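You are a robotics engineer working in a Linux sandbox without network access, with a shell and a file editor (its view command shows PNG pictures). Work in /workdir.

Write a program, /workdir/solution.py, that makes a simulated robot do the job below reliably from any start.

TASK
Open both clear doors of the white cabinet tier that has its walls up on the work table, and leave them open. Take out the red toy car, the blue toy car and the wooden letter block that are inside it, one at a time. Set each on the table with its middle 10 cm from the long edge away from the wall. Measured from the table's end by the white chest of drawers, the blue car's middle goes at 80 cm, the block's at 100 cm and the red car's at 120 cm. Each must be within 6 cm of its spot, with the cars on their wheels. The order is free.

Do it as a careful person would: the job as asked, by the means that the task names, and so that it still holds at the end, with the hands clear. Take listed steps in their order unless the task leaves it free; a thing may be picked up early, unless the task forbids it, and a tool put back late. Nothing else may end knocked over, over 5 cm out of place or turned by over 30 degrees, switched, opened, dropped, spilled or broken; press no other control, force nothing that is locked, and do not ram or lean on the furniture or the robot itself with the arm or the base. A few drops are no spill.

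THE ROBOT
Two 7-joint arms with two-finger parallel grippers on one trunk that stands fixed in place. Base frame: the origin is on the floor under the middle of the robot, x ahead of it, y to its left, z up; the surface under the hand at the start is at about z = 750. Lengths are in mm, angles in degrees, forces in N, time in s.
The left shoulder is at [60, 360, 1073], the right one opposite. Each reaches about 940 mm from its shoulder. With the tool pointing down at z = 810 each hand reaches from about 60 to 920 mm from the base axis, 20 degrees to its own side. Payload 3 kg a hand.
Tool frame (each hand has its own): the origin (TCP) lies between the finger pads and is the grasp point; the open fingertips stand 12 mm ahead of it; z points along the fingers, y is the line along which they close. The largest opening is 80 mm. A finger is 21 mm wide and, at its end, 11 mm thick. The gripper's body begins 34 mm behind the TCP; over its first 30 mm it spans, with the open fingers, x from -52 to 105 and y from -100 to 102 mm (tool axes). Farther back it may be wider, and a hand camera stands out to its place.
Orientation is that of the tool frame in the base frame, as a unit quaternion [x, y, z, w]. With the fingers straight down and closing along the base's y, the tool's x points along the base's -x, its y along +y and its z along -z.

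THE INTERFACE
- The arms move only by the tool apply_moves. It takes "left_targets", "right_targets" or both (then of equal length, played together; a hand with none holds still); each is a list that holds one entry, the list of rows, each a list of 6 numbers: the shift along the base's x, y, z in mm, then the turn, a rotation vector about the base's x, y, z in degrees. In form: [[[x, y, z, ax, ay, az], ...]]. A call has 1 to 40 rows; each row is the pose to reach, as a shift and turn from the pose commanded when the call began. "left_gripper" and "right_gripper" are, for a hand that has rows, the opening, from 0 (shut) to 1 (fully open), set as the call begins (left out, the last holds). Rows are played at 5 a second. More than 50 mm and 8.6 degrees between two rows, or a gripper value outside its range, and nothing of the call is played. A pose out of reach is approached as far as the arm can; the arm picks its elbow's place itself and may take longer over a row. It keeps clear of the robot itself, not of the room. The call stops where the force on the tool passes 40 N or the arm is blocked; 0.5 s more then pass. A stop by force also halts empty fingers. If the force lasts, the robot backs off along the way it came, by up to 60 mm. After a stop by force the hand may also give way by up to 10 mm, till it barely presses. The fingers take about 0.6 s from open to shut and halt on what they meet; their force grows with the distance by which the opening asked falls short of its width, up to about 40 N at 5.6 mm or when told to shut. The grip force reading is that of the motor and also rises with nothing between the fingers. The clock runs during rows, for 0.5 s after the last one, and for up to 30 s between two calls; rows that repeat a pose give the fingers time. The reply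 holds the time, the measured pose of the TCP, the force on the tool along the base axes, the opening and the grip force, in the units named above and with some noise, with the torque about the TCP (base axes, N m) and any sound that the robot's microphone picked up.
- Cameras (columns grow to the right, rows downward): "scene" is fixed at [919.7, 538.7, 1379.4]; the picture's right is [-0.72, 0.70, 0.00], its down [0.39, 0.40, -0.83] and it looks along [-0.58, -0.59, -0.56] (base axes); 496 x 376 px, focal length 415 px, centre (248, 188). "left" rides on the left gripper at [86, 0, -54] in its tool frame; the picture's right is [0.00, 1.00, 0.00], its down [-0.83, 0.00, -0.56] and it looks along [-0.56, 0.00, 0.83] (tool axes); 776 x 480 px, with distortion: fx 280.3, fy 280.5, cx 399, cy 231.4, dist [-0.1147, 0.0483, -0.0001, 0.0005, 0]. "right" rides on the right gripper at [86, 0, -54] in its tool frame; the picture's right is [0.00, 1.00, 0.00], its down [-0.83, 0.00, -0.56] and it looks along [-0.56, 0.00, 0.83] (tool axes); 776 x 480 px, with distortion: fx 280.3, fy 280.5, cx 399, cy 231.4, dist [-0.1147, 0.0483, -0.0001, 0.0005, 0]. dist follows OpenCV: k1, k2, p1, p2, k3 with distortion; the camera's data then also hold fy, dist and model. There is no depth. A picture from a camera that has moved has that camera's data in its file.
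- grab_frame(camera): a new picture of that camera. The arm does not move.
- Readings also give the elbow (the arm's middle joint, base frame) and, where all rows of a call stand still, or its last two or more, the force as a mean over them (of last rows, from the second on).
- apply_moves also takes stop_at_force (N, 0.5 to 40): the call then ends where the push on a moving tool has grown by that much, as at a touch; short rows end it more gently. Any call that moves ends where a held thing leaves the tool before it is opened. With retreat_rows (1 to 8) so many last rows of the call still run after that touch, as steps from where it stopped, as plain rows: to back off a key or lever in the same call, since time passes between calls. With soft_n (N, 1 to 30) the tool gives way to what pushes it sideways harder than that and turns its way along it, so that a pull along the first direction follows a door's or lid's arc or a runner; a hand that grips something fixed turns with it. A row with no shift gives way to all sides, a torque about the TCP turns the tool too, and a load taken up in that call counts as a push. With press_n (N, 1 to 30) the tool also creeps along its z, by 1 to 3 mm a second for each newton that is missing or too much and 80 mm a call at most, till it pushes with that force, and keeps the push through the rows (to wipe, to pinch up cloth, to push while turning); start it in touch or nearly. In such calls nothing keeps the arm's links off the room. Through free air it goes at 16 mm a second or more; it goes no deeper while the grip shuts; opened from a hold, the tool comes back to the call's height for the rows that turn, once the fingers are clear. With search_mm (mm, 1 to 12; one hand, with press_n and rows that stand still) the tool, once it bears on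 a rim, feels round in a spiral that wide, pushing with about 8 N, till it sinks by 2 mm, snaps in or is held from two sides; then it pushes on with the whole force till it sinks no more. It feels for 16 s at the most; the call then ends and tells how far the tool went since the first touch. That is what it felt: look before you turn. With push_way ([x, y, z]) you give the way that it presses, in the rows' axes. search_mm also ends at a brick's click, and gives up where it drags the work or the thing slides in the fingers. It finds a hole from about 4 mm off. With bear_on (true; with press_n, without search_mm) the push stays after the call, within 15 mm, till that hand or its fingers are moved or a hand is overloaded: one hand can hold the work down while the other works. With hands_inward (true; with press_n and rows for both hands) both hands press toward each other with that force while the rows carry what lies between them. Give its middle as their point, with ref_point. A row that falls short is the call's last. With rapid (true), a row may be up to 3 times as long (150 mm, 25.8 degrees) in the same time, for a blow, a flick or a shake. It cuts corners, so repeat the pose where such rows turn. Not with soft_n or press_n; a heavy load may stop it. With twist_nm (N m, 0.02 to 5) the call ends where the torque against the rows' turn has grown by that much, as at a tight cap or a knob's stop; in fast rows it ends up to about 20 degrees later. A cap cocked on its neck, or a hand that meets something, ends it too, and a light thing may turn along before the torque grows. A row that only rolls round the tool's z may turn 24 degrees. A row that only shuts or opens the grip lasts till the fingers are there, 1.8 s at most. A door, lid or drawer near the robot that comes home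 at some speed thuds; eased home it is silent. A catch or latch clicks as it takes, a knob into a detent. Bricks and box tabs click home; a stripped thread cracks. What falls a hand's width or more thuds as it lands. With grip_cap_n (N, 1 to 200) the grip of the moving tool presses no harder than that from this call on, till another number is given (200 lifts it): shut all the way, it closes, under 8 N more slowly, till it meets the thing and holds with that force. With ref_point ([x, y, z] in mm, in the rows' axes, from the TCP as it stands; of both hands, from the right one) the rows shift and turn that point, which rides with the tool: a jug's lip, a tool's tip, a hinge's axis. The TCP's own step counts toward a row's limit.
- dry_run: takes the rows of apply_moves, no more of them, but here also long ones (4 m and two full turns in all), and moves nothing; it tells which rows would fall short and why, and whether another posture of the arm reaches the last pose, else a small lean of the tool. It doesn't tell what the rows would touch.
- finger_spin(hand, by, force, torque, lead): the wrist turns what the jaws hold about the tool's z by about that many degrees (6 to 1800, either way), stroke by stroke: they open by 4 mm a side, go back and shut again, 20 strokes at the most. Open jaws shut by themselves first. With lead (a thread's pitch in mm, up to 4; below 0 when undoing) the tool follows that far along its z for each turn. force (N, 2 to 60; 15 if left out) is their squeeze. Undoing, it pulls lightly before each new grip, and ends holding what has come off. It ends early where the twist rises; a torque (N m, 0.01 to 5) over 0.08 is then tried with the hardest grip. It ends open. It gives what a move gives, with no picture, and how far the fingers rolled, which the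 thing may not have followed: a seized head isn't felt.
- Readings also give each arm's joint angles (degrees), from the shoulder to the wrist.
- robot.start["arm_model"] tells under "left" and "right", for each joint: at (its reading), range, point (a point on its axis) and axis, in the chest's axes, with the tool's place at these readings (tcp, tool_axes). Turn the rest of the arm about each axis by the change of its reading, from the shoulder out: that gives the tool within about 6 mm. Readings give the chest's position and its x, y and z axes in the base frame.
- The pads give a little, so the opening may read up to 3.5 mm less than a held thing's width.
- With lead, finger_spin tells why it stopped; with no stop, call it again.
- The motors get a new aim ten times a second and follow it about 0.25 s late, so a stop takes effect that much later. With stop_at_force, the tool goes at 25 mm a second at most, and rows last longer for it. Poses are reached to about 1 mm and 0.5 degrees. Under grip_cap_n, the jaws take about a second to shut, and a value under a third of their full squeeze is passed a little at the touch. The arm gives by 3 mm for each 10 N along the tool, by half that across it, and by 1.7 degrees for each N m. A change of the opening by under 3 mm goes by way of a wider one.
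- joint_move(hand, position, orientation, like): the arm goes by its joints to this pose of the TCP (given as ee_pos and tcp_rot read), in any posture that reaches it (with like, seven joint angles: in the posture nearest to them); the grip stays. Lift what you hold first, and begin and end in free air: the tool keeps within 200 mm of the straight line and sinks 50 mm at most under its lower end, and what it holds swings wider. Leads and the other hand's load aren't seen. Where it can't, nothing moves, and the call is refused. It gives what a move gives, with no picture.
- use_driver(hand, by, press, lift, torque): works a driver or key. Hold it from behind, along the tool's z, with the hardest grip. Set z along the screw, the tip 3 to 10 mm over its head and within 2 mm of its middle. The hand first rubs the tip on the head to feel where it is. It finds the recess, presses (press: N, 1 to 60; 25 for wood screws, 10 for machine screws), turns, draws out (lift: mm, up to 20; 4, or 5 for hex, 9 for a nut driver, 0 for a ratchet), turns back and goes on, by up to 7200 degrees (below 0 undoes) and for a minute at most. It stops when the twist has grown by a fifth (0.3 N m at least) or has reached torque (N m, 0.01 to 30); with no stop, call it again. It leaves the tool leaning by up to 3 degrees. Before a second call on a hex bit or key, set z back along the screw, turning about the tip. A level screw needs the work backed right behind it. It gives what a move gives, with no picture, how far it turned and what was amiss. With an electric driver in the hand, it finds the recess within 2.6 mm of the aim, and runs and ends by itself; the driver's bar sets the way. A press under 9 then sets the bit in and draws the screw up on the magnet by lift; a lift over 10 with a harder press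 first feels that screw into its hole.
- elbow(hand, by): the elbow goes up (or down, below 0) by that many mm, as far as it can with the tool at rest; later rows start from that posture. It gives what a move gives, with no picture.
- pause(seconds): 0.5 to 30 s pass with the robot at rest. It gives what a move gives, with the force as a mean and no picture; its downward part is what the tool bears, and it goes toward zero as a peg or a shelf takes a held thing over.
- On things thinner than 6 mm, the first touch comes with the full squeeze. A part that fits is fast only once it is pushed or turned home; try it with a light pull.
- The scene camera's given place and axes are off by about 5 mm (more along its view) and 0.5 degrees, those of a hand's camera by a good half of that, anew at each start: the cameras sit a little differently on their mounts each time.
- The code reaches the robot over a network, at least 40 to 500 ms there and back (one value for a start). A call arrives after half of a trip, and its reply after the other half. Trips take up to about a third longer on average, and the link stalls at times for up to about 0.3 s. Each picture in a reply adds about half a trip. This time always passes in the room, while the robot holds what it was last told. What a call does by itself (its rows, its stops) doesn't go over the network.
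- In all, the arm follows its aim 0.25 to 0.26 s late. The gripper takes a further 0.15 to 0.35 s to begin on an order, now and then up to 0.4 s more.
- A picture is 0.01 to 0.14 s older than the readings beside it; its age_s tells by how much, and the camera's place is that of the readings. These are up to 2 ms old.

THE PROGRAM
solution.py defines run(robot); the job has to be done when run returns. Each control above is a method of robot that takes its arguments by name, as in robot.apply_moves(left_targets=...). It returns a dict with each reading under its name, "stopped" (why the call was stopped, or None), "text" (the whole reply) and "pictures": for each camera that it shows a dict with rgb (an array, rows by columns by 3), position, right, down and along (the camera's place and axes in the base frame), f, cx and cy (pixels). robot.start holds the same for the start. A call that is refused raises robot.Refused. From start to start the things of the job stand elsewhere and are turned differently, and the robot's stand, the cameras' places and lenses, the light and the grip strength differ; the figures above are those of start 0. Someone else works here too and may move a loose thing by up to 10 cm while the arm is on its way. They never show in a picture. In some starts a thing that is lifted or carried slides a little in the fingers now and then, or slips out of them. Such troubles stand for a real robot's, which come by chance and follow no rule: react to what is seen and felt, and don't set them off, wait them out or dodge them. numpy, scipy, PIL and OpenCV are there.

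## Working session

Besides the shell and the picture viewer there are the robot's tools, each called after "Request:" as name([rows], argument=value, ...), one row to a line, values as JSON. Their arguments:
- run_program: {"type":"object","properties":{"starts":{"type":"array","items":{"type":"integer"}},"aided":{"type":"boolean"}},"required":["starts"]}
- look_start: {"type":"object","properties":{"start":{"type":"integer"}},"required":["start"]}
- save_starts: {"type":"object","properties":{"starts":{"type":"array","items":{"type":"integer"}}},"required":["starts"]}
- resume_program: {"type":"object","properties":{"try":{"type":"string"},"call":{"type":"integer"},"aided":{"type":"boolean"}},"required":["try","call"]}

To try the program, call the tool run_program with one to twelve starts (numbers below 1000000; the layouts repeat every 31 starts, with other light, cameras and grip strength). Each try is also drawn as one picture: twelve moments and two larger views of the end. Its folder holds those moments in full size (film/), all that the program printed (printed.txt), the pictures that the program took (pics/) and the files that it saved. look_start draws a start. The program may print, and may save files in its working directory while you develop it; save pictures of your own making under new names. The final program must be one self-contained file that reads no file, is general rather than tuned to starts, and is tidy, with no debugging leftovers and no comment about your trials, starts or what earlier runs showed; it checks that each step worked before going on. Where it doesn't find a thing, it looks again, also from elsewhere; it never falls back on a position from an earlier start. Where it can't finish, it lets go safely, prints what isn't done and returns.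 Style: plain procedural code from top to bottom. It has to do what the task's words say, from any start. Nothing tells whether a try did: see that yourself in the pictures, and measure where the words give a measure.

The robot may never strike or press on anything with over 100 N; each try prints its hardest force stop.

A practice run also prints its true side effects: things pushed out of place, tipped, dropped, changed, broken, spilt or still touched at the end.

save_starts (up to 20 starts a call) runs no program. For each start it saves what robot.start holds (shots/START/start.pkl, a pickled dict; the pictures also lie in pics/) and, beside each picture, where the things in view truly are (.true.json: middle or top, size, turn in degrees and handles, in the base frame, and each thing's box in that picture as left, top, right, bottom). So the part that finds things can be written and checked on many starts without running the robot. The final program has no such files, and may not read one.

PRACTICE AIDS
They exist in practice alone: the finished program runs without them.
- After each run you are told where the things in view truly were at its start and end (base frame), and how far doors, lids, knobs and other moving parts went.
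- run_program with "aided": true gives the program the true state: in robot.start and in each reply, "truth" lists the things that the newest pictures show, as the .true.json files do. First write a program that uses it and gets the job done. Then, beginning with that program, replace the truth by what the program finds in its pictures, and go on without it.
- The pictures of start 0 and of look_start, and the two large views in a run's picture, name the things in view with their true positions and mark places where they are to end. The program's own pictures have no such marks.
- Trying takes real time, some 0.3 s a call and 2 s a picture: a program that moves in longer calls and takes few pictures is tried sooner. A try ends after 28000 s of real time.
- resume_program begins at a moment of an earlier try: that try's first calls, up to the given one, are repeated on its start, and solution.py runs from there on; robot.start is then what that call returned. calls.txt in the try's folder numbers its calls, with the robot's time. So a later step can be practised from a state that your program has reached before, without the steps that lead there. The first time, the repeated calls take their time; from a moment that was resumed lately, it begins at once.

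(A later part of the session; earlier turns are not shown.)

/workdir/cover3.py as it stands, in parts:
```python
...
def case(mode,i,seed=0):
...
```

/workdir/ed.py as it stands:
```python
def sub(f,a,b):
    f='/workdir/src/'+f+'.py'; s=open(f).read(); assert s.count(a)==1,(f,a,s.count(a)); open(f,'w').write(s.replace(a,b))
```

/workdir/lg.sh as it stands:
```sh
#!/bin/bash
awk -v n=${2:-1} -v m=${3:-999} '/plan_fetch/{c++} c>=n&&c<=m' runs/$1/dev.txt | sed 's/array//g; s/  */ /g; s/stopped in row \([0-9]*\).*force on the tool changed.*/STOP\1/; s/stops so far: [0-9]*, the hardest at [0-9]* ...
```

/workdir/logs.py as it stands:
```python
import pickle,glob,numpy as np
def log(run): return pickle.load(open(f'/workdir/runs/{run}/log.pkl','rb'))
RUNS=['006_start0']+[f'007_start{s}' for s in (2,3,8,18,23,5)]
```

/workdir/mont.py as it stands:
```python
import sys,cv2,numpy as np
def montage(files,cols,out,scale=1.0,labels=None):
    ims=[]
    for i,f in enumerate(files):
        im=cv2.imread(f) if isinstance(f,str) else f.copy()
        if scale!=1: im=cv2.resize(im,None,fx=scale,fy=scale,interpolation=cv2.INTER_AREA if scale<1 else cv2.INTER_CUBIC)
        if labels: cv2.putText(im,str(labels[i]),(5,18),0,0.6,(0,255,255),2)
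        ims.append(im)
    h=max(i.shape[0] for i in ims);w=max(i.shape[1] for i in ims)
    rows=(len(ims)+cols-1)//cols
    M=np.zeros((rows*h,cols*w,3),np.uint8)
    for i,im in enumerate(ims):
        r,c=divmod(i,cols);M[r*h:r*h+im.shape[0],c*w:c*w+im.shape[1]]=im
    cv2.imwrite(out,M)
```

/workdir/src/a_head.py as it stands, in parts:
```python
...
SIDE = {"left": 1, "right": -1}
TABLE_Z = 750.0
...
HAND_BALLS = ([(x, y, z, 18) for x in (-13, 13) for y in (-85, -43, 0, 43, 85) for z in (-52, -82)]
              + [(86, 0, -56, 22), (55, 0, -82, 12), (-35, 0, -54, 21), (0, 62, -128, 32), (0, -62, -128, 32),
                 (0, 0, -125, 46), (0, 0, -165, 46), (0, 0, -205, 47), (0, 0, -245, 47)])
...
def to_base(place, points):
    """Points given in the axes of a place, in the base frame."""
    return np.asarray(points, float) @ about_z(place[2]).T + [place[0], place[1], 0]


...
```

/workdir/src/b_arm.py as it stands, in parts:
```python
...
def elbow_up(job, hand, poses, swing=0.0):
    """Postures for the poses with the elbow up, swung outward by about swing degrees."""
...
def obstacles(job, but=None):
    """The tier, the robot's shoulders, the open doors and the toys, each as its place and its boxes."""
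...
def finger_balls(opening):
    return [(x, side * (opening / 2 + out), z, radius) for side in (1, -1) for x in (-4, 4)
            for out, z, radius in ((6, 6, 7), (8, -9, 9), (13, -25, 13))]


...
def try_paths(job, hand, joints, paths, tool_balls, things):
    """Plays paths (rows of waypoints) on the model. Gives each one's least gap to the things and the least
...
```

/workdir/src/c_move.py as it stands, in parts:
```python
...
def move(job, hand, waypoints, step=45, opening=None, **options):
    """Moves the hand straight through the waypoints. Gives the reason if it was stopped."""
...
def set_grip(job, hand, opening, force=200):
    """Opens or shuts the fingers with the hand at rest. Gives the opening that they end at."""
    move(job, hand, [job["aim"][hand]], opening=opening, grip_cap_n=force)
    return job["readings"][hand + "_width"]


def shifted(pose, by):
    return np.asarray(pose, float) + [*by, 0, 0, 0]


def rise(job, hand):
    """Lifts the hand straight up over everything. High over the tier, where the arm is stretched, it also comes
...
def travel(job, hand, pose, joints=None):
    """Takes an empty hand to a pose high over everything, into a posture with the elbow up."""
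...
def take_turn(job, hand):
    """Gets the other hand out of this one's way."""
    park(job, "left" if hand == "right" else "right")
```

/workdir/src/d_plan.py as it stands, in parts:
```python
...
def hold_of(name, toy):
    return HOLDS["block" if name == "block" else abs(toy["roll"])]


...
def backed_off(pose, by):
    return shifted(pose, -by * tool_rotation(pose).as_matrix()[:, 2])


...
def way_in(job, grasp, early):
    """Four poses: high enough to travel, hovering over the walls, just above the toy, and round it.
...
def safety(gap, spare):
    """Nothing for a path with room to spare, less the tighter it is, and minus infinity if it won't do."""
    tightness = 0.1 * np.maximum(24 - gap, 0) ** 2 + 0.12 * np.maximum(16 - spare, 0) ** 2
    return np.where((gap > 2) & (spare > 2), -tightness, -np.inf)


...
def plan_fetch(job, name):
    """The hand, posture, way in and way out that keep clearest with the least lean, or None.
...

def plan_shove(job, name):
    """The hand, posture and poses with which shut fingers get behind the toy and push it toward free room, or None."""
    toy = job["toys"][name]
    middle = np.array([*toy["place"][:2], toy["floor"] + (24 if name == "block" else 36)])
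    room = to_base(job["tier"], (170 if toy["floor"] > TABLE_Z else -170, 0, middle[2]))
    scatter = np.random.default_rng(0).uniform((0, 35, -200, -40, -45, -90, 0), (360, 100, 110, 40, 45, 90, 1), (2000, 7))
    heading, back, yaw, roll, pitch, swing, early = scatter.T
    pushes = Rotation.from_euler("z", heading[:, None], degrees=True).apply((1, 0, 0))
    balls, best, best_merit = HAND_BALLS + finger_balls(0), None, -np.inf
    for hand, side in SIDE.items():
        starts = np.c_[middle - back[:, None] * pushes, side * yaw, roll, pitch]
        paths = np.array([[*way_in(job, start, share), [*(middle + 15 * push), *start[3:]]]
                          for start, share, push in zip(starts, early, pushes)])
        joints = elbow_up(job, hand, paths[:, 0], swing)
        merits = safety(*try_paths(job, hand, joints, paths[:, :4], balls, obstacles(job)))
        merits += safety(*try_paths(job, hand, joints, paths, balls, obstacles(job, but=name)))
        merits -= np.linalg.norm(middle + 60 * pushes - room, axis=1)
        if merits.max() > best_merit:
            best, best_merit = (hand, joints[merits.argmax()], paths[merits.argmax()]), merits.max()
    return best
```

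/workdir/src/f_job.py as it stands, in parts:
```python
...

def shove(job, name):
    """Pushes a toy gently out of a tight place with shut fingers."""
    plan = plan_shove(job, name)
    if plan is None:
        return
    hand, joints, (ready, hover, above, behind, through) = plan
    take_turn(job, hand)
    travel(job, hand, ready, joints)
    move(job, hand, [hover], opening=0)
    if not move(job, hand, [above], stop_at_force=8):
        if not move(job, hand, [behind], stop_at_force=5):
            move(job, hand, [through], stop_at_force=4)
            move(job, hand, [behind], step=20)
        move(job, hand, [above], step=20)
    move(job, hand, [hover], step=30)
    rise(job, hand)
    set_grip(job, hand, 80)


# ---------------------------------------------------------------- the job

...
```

```bash
cd /workdir && cat src/e_see.py; cat cover3.py; cat src/dev_log.py
```

```text
# ---------------------------------------------------------------- seeing

def ramp(values, low, high):
    return np.clip((values - low) / (high - low), 0, 1)


def project(picture, points):
    axes = np.array([picture["right"], picture["down"], picture["along"]])
    rays = (np.asarray(points, float) - picture["position"]) @ axes.T
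    flat = rays[..., :2] / np.maximum(rays[..., 2:], 1)
    square = np.minimum(flat[..., :1] ** 2 + flat[..., 1:] ** 2, 6)
    k1, k2, _, _, k3 = picture["dist"]
    flat *= 1 + square * (k1 + square * (k2 + square * k3))
    return np.clip(flat * [picture["f"], picture["fy"]] + [picture["cx"], picture["cy"]], -3000, 3000)


def sample(picture, shade, points):
    """A map's values where the picture shows these points; NaN where it doesn't."""
    pixels = project(picture, points)
    return map_coordinates(picture[shade], [pixels[..., 1], pixels[..., 0]], order=1, cval=np.nan)


def fill_hull(canvas, pixels, value):
    cv2.fillConvexPoly(canvas, cv2.convexHull(np.round(pixels * 16).astype(np.int32)), value, shift=4)


def add_maps(picture, pose, opening):
    """Adds a map for each material to a hand's picture. The fingers serve as the grey and are blanked."""
    turn = tool_rotation(pose)
    hidden = np.zeros(picture["rgb"].shape[:2], np.uint8)
    hidden[0] = hidden[:, [0, -1]] = 1
    hidden[int(project(picture, pose[:3] + turn.apply((30, 0, -30)))[1]):] = 1
    grey = []
    for side in (1, -1):
        finger = [(x, side * (opening / 2 + out), z) for x in (-13, 13)
                  for out, z in ((-3, 14), (15, 14), (36, -20), (36, -34), (-3, -34))]
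        fill_hull(hidden, project(picture, pose[:3] + turn.apply(finger)), 1)
        grey += [(10, side * (opening / 2 + out), z) for out in (10, 13, 16) for z in (-22, -19, -16)]
    logs = np.log(cv2.GaussianBlur(picture["rgb"].astype(np.float32), (0, 0), 0.8) + 8)
    columns, rows = project(picture, pose[:3] + turn.apply(grey)).astype(int).T
    tints = logs[..., :2] - logs[..., 1:]
    tints -= np.clip(np.median(tints[rows, columns], axis=0), -0.12, 0.12)
    tints[hidden > 0] = np.nan
    red_green, green_blue = tints[..., 0], tints[..., 1]
    picture["brown"] = ramp(red_green + green_blue, 0.05, 0.55)
    picture["white"] = 1 - ramp(np.abs(red_green) + np.abs(green_blue), 0.05, 0.4)
    picture["red car"] = np.minimum(red_green - green_blue, red_green)
    picture["blue car"] = -red_green - green_blue
    picture["wood"] = ramp(red_green + green_blue, 0.08, 0.32) * ramp(green_blue - red_green, 0.45, 0.3)
    glare = ramp(np.exp(logs[..., 0]) - 8, 240, 250) * np.isfinite(red_green)
    picture["warm"] = np.maximum(ramp(red_green + green_blue, 0.04, 0.18), glare)
    unlettered = cv2.morphologyEx(logs[..., 1], cv2.MORPH_CLOSE, np.ones((7, 7)))
    picture["pale"] = 2 * picture["warm"] * (unlettered - np.median(unlettered[picture["wood"] > 0.5]))


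def edge_steps(picture, shade, places, edges, gaps):
    """For each place and edge: by how much the shade is higher just inside the edge than just outside.
    Edges run anticlockwise as (start, end, foot, top); one that faces the camera shows at its foot."""
    cos, sin = np.cos(np.radians(places[:, 2:])), np.sin(np.radians(places[:, 2:]))
    steps = []
    for start, end, foot, top in edges:
        run = np.subtract(end, start)
        count = 6 + int(np.hypot(*run) / 25)
        out = np.r_[-np.resize(gaps, count), np.resize(gaps, count)]
        x, y = (np.tile(np.linspace(start, end, count), (2, 1)) + np.outer(out, (run[1], -run[0])) / np.hypot(*run)).T
        points = np.stack([places[:, :1] + cos * x - sin * y, places[:, 1:2] + sin * x + cos * y, 0 * cos * x], axis=2)
        facing = np.sum((picture["position"] - points[:, 0]) * (points[:, count] - points[:, 0]), axis=1) > 0
        points[..., 2] = np.where(facing[:, None], foot - out, np.resize(top, 2 * count) + out)
        inner, outer = np.split(sample(picture, shade, points), 2, axis=1)
        step = np.clip(inner - outer, -1, 1)
        steps.append(np.nansum(step, axis=1) / np.maximum(np.isfinite(step).sum(axis=1), 0.6 * count))
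    return np.array(steps).T


def fit_outline(picture, shade, edges, near, reach, step, gaps=(2, 4, 6), allowed=None):
    """The place, within reach of near, at which the edges show best, and how well (1 at most)."""
    place, reach, step = np.array(near, float), np.array(reach, float), np.array(step, float)
    while True:
        grid = np.stack(np.meshgrid(*[np.arange(-r, r + s / 2, s) for r, s in zip(reach, step)]), -1).reshape(-1, 3) + place
        if allowed is not None:
            grid = grid[allowed(grid)]
        if len(grid) == 0:
            return place, 0.0
        steps = edge_steps(picture, shade, grid, edges, np.maximum(gaps, step[0]))
        scores = (steps.mean(axis=1) + steps.min(axis=1)) / 2
        if step[0] < 1.5:
            return grid[scores > scores.max() - 0.01].mean(axis=0), scores.max()
        place = grid[scores.argmax()]
        reach, step = 2 * step, step / 2


def see_table(picture):
    """The table's front corner by the chest of drawers, or None."""
    edges = [((0, 450), (0, 15), TABLE_Z, TABLE_Z), ((15, 0), (230, 0), TABLE_Z, TABLE_Z)]
    place, match = fit_outline(picture, "brown", edges, (220, -1000, 0), (160, 240, 12), (16, 16, 3))
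    return place if match > 0.35 else None


def see_tier(picture, near, reach):
    """The place of the tier, from the foot and the upright ends of its white tray's front, or None."""
    heights = np.linspace(760, 782, 6)
    edges = [((-11, 220), (-11, 0), TABLE_Z, 788), ((-11, 0), (-11, -220), TABLE_Z, 788),
             ((-9, -240), (-8, -240), 770, heights), ((-8, 240), (-9, 240), 770, heights)]
    place, match = fit_outline(picture, "white", edges, (near[0], near[1], 0), (reach, reach, 20), (10, 10, 2.5))
    return place if match > FAIR_MATCH else None


def in_work_area(job, points):
    """Which points lie in the tier or on the table before it."""
    depth, across, _ = np.moveaxis(to_local(job["tier"], points), -1, 0)
    on_table = to_local(job["table"], points)[..., 0] > 0
    return on_table & ((depth < 0) & (np.abs(across) < 650) | (depth < 400) & (np.abs(across) < 330))


def car_parts(roll, dip):
    """The car's convex parts (body, cabin, left and right wheels) and windows as points over its middle."""
    around = np.linspace(0, 2 * np.pi, 12, endpoint=False)
    circle = np.c_[np.cos(around), np.sin(around)]
    sections = [(CAR_BODY, (-18, 18)), (CAR_CABIN, (-18, 18))]
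    sections += [(16.5 * circle + (axle, 16.5), (20.5 * side, 31 * side)) for side in (1, -1) for axle in (-37.5, 37.5)]
    sections += [((20, 10.5) * circle + (-8, 46), (19 * side,)) for side in (1, -1)]
    turn = Rotation.from_euler("xy", (roll, dip), degrees=True)
    parts = [turn.apply([(along, across, up - 31) for along, up in outline for across in faces]) for outline, faces in sections]
    return [part - (0, 0, np.vstack(parts)[:, 2].min()) for part in parts]


def draw_car(picture, parts, place, floor, corner, shape):
    """The car as the picture would show it, in a window of it: 1 is paint, 2 a wheel, 3 the car's window."""
    points = to_base(place, np.vstack(parts)) + (0, 0, floor)
    outlines = np.split(project(picture, points) - corner, np.cumsum([len(part) for part in parts[:-1]]))
    left, right = points[-24], points[-12]
    seen_from = (picture["position"] - (left + right) / 2) @ (left - right) / 38
    order = ([(4, 2), (5, 2), (0, 1), (1, 1), (6, 3), (2, 2), (3, 2)] if seen_from > 19 else
             [(2, 2), (3, 2), (0, 1), (1, 1), (7, 3), (4, 2), (5, 2)] if seen_from < -19 else
             [(2, 2), (3, 2), (4, 2), (5, 2), (0, 1), (1, 1)])
    canvas = np.zeros(shape, np.uint8)
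    for part, value in order:
        fill_hull(canvas, outlines[part], value)
    return canvas


def car_patch(job, picture, name):
    """The middle of the largest patch of the car's paint in the work area, or None."""
    x, y = np.meshgrid(np.arange(100, 1150, 4.0), np.arange(-800, 800, 4.0))
    points = np.stack([x, y, np.full_like(x, 792)], axis=2)
    painted = (sample(picture, name, points) > 0.17) & in_work_area(job, points)
    painted = cv2.morphologyEx(painted.astype(np.uint8), cv2.MORPH_OPEN, np.ones((3, 3)))
    count, labels, stats, _ = cv2.connectedComponentsWithStats(cv2.dilate(painted, np.ones((5, 5))))
    if count == 1 or stats[1:, 4].max() < 200:
        return None
    return points[(labels == 1 + stats[1:, 4].argmax()) & (painted > 0)].mean(axis=0)


def see_car(job, picture, name):
    """The car as its outline matches the picture best, of all the ways it can lie, or None.
    If it is partly hidden, or might as well be the other way up, it is taken to lie as before and matches only fairly."""
    middle = car_patch(job, picture, name)
    if middle is None:
        return None
    floor = TIER_FLOOR_Z if in_tier(job, middle) else TABLE_Z
    box = project(picture, middle + list(itertools.product((-85, 85), (-85, 85), (-35, 30))))
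    low, high = np.clip([box.min(axis=0), box.max(axis=0)], 0, picture[name].shape[::-1]).astype(int)
    paint, wood = (picture[shade][low[1]:high[1], low[0]:high[0]] for shade in (name, "wood"))
    paint = ramp(paint / np.median(paint[paint > 0.17]), 0.15, 0.5)
    wheel = (2 * wood - 1) * (1 - paint) * (floor > TABLE_Z) - paint / 2
    gains = np.nan_to_num([2 * paint - 1, wheel, paint / 2]) / np.nansum(paint)
    whole = np.nansum(paint * cv2.dilate(np.isnan(paint).astype(np.uint8), np.ones((5, 5)))) < 20

    def misfit(place, parts):
        canvas = draw_car(picture, parts, place, floor, low, paint.shape)
        return -sum(gain[canvas == value].sum() for value, gain in enumerate(gains, 1))

    fits, before = [], job["toys"].get(name)
    known = [(before["roll"], before["dip"])] if before is not None and distance(before["place"], middle) < 50 else []
    for roll, dip in known if known and not whole else CAR_LIES:
        parts = car_parts(roll, dip)
        yaw = min(range(0, 360, 15), key=lambda yaw: misfit((*middle[:2], yaw), parts))
        for start in [(*middle[:2], yaw), (*middle[:2], yaw + 180)] + ([before["place"]] if (roll, dip) in known else []):
            simplex = start + np.vstack([np.zeros(3), 10 * np.eye(3)])
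            fit = minimize(misfit, start, (parts,), "Nelder-Mead", options={"initial_simplex": simplex, "xatol": 0.7, "fatol": 0.01})
            fits.append({"place": fit.x, "roll": roll, "dip": dip, "floor": floor, "match": -fit.fun})
    car = max(fits, key=lambda fit: fit["match"] + 0.07 * ((fit["roll"], fit["dip"]) in known))
    sure = whole and all(car["match"] > fit["match"] + 0.08 for fit in fits if (fit["roll"] == 0) != (car["roll"] == 0))
    body = to_base(car["place"], np.vstack(car_parts(car["roll"], car["dip"])[:2])) + (0, 0, floor)
    in_view = min(1, np.isfinite(sample(picture, name, body)).mean() / 0.8)
    aslant = max(0, distance(picture["position"], middle) / max(picture["position"][2] - floor, 250) - 0.7)
    match = (car["match"] - 0.2 * aslant) * in_view
    return {**car, "match": match if sure else min(match, FAIR_MATCH + 0.1 * match)}


def see_block(job, picture):
    """The block as it matches the picture best: by its outline in the tier, by its pale top on the table."""
    corners = np.array([(-18, -18), (18, -18), (18, 18), (-18, 18)])
    fits = []
    for floor, shade, foot in ((TIER_FLOOR_Z, "wood", TIER_FLOOR_Z), (TABLE_Z, "pale", TABLE_Z + 36)):
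        def allowed(places):
            tops = places * (1, 1, 0) + (0, 0, floor + 36)
            free = in_tier(job, tops) if floor > TABLE_Z else in_work_area(job, tops) & ~in_tier(job, tops, 18)
            free &= sample(picture, "warm", tops) > 0.5
            for car in (toy for name, toy in job["toys"].items() if name != "block"):
                free &= np.any(np.abs(to_local(car["place"], tops)[:, :2]) > (62, 31), axis=1)
            return free

        edges = [(0.85 * start + 0.15 * end, 0.15 * start + 0.85 * end, foot, floor + 36)
                 for start, end in zip(corners, np.roll(corners, -1, axis=0))]
        place, match = fit_outline(picture, shade, edges, (*job["tier"][:2], 0), (450, 450, 37.5), (5, 5, 15), (2.5,), allowed)
        fits.append({"place": place, "roll": 0, "dip": 0, "floor": floor, "match": match})
    return max(fits, key=lambda fit: fit["match"])


def see_toy(job, picture, name):
    """The toy's place, roll and floor and how well they match the picture, or None if it doesn't show."""
    toy = see_block(job, picture) if name == "block" else see_car(job, picture, name)
    return toy if toy is not None and toy["match"] > FAIR_MATCH else None


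def look(job, hand):
    picture = job["robot"].grab_frame(camera=hand)["pictures"][hand]
    add_maps(picture, measured_pose(job, hand), job["readings"][hand + "_width"])
    return picture


from dev import *
import sys,pickle
from multiprocessing import Pool
st=pickle.load(open('shots/0/start.pkl','rb'))
def mk(X,Y,tx,ty):
    toy=lambda u,v,yaw:{'place':np.array([X+u,Y+v,yaw],float),'roll':0,'dip':0,'floor':763.}
    return {'tried':{'left':[],'right':[]},'readings':st,'arms':st['arm_model'],'tier':np.array([X,Y,0.]),'table':np.array([180.+tx,-1000+ty,0]),'toys':{'red car':toy(181,110,-90),'blue car':toy(181,-110,-90),'block':toy(151,0,-90)}}
L=[(559,0,0,0),(615,0,50,0),(584,-35,0,0),(561,-50,0,-50),(584,-94,0,-50),(584,19,0,0),(634,16,50,0),(608,0,0,0),(584,-26,0,-50),(584,-49,0,0)]
def overlap(job,n):
    t=job['toys'][n]; h=(18,18) if n=='block' else (62,31)
    pts=to_base(t['place'],[(a*h[0],b*h[1],z) for a in np.linspace(-1,1,7) for b in(-1,0,1) for z in((780,) if n=='block' else (780,800))])
    for pl,(lo,hi) in ((pl,b) for pl,bs in obstacles(job,n) for b in bs):
        l=to_local(pl,pts)
        if (np.linalg.norm(l-np.clip(l,lo,hi),axis=1)<2).any(): return True
    return False
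def show(job,n,b):
    if not b: return None
    J=solve_joints(job,b['hand'],b['joints'][None],b['out'][0][None],8)[0]
    si=try_paths(job,b['hand'],b['joints'][None],b['in'][None],HAND_BALLS,[])[1]
    g,s=try_paths(job,b['hand'],J,b['out'][None],HAND_BALLS,obstacles(job,n))
    return '%s %s J3=%.0f gap %.0f spare %.0f | z%.0f out %s gap %.0f spare %.0f'%(b['hand'],b['in'][3][3:].round(),b['joints'][2],b['gap'],si[0],b['out'][0][2],b['out'][5].round(),g[0],s[0])
def case(mode,i,seed=0):
    rng=np.random.default_rng(i+1000*seed)
    l=L[rng.integers(len(L))] if mode!='nom' else L[i//3%10]; n=['red car','blue car','block'][i%3]
    job=mk(*l); X,Y=l[:2]
    for m in list(SPOTS)[:i%3]: job['toys'][m].update(place=np.array([*spot_of(job,m)[:2],90]),floor=750.)
    t=job['toys'][n]; p0=t['place'].copy()
    while mode!='nom':
        if mode=='stage':
            t['place']=np.array([X-170,Y+rng.choice([-100,0,100]),rng.choice([0,90])],float); t['floor']=750.
        elif mode=='move':
            a=rng.uniform(0,6.28);r=rng.uniform(50,100); t['place']=p0+[r*np.cos(a),r*np.sin(a),rng.uniform(-15,15)]
        elif mode=='front':
            t['place']=np.array([X-rng.uniform(30,130),Y+rng.uniform(-190,190),rng.uniform(-180,180)]); t['floor']=750.; t['roll']=0 if n=='block' else rng.choice([0,0,180,111,-111])
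        elif mode=='path':
            t['place']=np.array([X+rng.uniform(20,230),Y+rng.uniform(-170,170),rng.uniform(-180,180)]); t['roll']=0 if n=='block' else rng.choice([0,0,180,111,-111])
        elif mode=='tipped':
            t['place']=np.array([X-170+rng.uniform(-40,40),Y+rng.uniform(-130,130),rng.choice([0,90])],float); t['floor']=750.; t['roll']=0 if n=='block' else rng.choice([180,111,-111])
        elif mode=='drop':
            t['place']=np.array([X+rng.uniform(20,300),Y+rng.uniform(-200,200),rng.uniform(-180,180)]); t['roll']=0 if n=='block' else rng.choice([0,0,180,111,-111])
        else:
            t['place']=np.array([rng.uniform(job['table'][0]+30,X-25),rng.uniform(-380,380),rng.uniform(-180,180)]); t['floor']=750.; t['roll']=0 if n=='block' else rng.choice([0,0,180,111,-111])
        t['dip']=30*(t['roll']==180)*(i%2)
        if abs(t['roll'])==111 and i%4==0: t['roll']=90*np.sign(t['roll'])
        if not overlap(job,n): break
    return l,job,n
def one(a):
    l,job,n=case(*a); t=job['toys'][n]; p0=t['place']-[l[0],l[1],0]
    t0=time.time(); b=plan_fetch(job,n); T=time.time()-t0
    k=0; note=''
    while b is None and k<3:
        t0=time.time(); sh=plan_shove(job,n); k+=1
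        if sh is None: note+=' noshove'; break
        d=sh[2][4][:2]-sh[2][3][:2]; d/=np.hypot(*d); dl=np.abs(to_local((0,0,t['place'][2]),[*d,0]))[:2]+1e-6
        t['place'][:2]+=d*(26+np.min(np.array((18,18) if n=='block' else (62,25))/dl))
        note+=' shove %s %.0fs ->%s'%(sh[2][3][3:].round(),time.time()-t0,(t['place'][:2]-l[:2]).round()); b=plan_fetch(job,n)
    if k: print(a[1],n,t['roll'],p0.round(),note,b is not None,flush=True)
    return b is not None,T,b and b['gap'],'%d %s %s %s r%d %s'%(a[1],l,n,(t['place']-[l[0],l[1],0]).round(),t['roll'],show(job,n,b))
if __name__=='__main__':
    mode=sys.argv[1]; seed=int(sys.argv[3]) if len(sys.argv)>3 else 0
    R=Pool().map(one,[(mode,i,seed) for i in range(int(sys.argv[2]))],1)
    for ok,T,g,s in R:
        if not ok or mode=='nom' or len(sys.argv)>4: print(s)
    print(np.mean([r[0] for r in R]),'time',np.mean([r[1] for r in R]),np.max([r[1] for r in R]),'gap<6',np.mean([r[2]<6 for r in R if r[0]]))

import pickle,time
LOG=[]; OUT=open('dev.txt','w')
def say(*a): print(*a,file=OUT,flush=True)
np.set_printoptions(precision=1,suppress=True,linewidth=200)
class Spy:
    def __init__(s,robot): s.r=robot; s.start=robot.start; s.Refused=robot.Refused; s.last=dict(robot.start); s.truth=robot.start.get('truth'); s.n=0
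    def __getattr__(s,name):
        def call(**kw):
            try: r=getattr(s.r,name)(**kw)
            except s.Refused as e:
                say('  REFUSED',name,e); raise
            s.truth=r.get('truth'); s.n+=1
            if name=='grab_frame':
                p=dict(r['pictures'][kw['camera']]); p['truth']=r.get('truth'); p['cam']=kw['camera']; p['tag']=str(s.n)
                p['state']={k:v for k,v in s.last.items() if k.startswith(('left_','right_','time'))}
                LOG.append(p)
                say(s.n,'PIC',len(LOG)-1,*([[(t['name'][:3],*map(int,t['centre']),t['yaw'],t['tilt']) for t in r['truth'] if t['name'] in('toy car','letter block')],[t['centre'][:2] for t in r['truth'] if t['name']=='base tier door frame'],[t['now'] for t in r['truth'] if t['name'] in('base tier left door','base tier right door')]] if r.get('truth') else []))
            elif 'time_s' in r:
                s.last.update(r)
                h=kw.get('hand') or ('left' if 'left_targets' in kw else 'right')
                std=('left_','right_','chest','time_s','left joints','right joints')
                say(s.n,'%5.1f'%r['time_s'],name[0],h[0],np.round(r[h+'_ee_pos']).astype(int),'F',np.round(r[h+'_ft_force']).astype(int),'w',r[h+'_width'],'J',np.round(r[h+'_joint angles']).astype(int),*[l[:130] for l in r['text'].split('\n') if not l.startswith(std)])
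            return r
        return call
def traced(f,show):
    def g(*a,**k):
        t=time.process_time(); r=f(*a,**k); say('    >',f.__name__,show(a,r),'%.1fs'%(time.process_time()-t)); return r
    return g
see_table=traced(see_table,lambda a,r:r); see_tier=traced(see_tier,lambda a,r:r)
see_car=traced(see_car,lambda a,r:r and (a[2],r['place'],r['roll'],round(float(r['match']),2)))
see_block=traced(see_block,lambda a,r:r and (r['place'],r['floor'],round(float(r['match']),2)))
def predict(job,r):
    J=r['joints'][None]; out=[]
    for path in (r['in'],np.vstack([r['in'][3:],r['in'][2:3],r['out'][:6]])):
        for p in between(path[0],path[1:],30,25): J=solve_joints(job,r['hand'],J,p[None],3)[0]
        out.append(J[0].round())
    return out
plan_fetch=traced(plan_fetch,lambda a,r:r and (a[1],r['hand'],r['in'][3],round(float(r['gap'])),r['joints'].round(),r['out'][5],'pred',*predict(a[0],r)))
_run=run
def run(robot):
    try: _run(Spy(robot))
    finally: pickle.dump(LOG,open('log.pkl','wb'))
```

```bash
cd /workdir && cat dev.py && cat > t20.py <<'EOF'
from cover3 import *
# list of drop cases with no plan, cached
import os
def f(i):
    l,job,n=case('drop',i); t0=time.time(); b=plan_fetch(job,n); return i,b is None,time.time()-t0
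if __name__=='__main__':
    R=Pool().map(f,range(60),1)
    bad=[r[0] for r in R if r[1]]
    for i in bad:
        l,job,n=case('drop',i); t=job['toys'][n]; print(i,l,n,(t['place']-[l[0],l[1],0]).round(),t['roll'],t['dip'],R[i][2])
    print(bad)
EOF
OMP_NUM_THREADS=1 timeout 570 python t20.py
```

```text
import numpy as np,cv2,time
exec(''.join(open(f'/workdir/src/{n}.py').read() for n in 'a_head b_arm c_move d_plan e_see f_job'.split()))
from logs import *
from mont import montage
np.set_printoptions(precision=1,suppress=True,linewidth=200)
def prep(p):
    h=p['cam']; s=p['state']
    yaw,roll,pitch=Rotation.from_quat(s[h+'_tcp_rot']).as_euler('ZXY',degrees=True)
    add_maps(p,np.array([*s[h+'_ee_pos'],yaw,roll,wrap(pitch-180)]),s[h+'_width'])
def tr(L,name):
    return [t for p in L for t in (p['truth'] or []) if t['name']==name][0]
5 (634, 16, 50, 0) block [246.   6. -77.] 0 0 24.740574836730957
6 (584, -94, 0, -50) red car [296.  53.  63.] 111 0 11.49087405204773
8 (608, 0, 0, 0) block [296. -73. 104.] 0 0 25.29983425140381
12 (634, 16, 50, 0) red car [ 285. -124. -115.] 0 0 10.396219253540039
13 (584, -26, 0, -50) blue car [259. 124. -86.] -111 0 10.901984214782715
18 (584, -26, 0, -50) red car [292.  26.  52.] 111 0 7.05326509475708
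28 (634, 16, 50, 0) blue car [ 268.  106. -168.] -90 0 13.328887939453125
40 (584, 19, 0, 0) blue car [213. 169.  -9.] 0 0 12.557066440582275
51 (561, -50, 0, -50) red car [ 106.  -98. -100.] -111 0 10.89747953414917
54 (561, -50, 0, -50) red car [279. 173.  -9.] 0 0 15.250400304794312
55 (584, -49, 0, 0) blue car [ 264. -113.  -97.] -111 0 9.326830625534058
[5, 6, 8, 12, 13, 18, 28, 40, 51, 54, 55]
```

```bash
cd /workdir && cat > t20.py <<'EOF'
from cover3 import *
mode=sys.argv[1]
def f(i):
    l,job,n=case(mode,i); t0=time.time(); b=plan_fetch(job,n); return i,b is None,time.time()-t0
if __name__=='__main__':
    R=Pool().map(f,range(int(sys.argv[2])),1)
    bad=[r[0] for r in R if r[1]]
    for i in bad:
        l,job,n=case(mode,i); t=job['toys'][n]; print(i,l,n,(t['place']-[l[0],l[1],0]).round(),t['roll'],t['dip'],round(R[i][2]))
    print(mode,bad,'mean t',np.mean([r[2] for r in R]),max(r[2] for r in R))
EOF
export OMP_NUM_THREADS=1; python t20.py nom 30; timeout 500 python t20.py move 90
```

```text
nom [] mean t 4.238356423377991 11.854524850845337
70 (634, 16, 50, 0) blue car [ 270. -108.  -98.] 0 0 8
move [70] mean t 5.533149933815002 16.872764825820923
```

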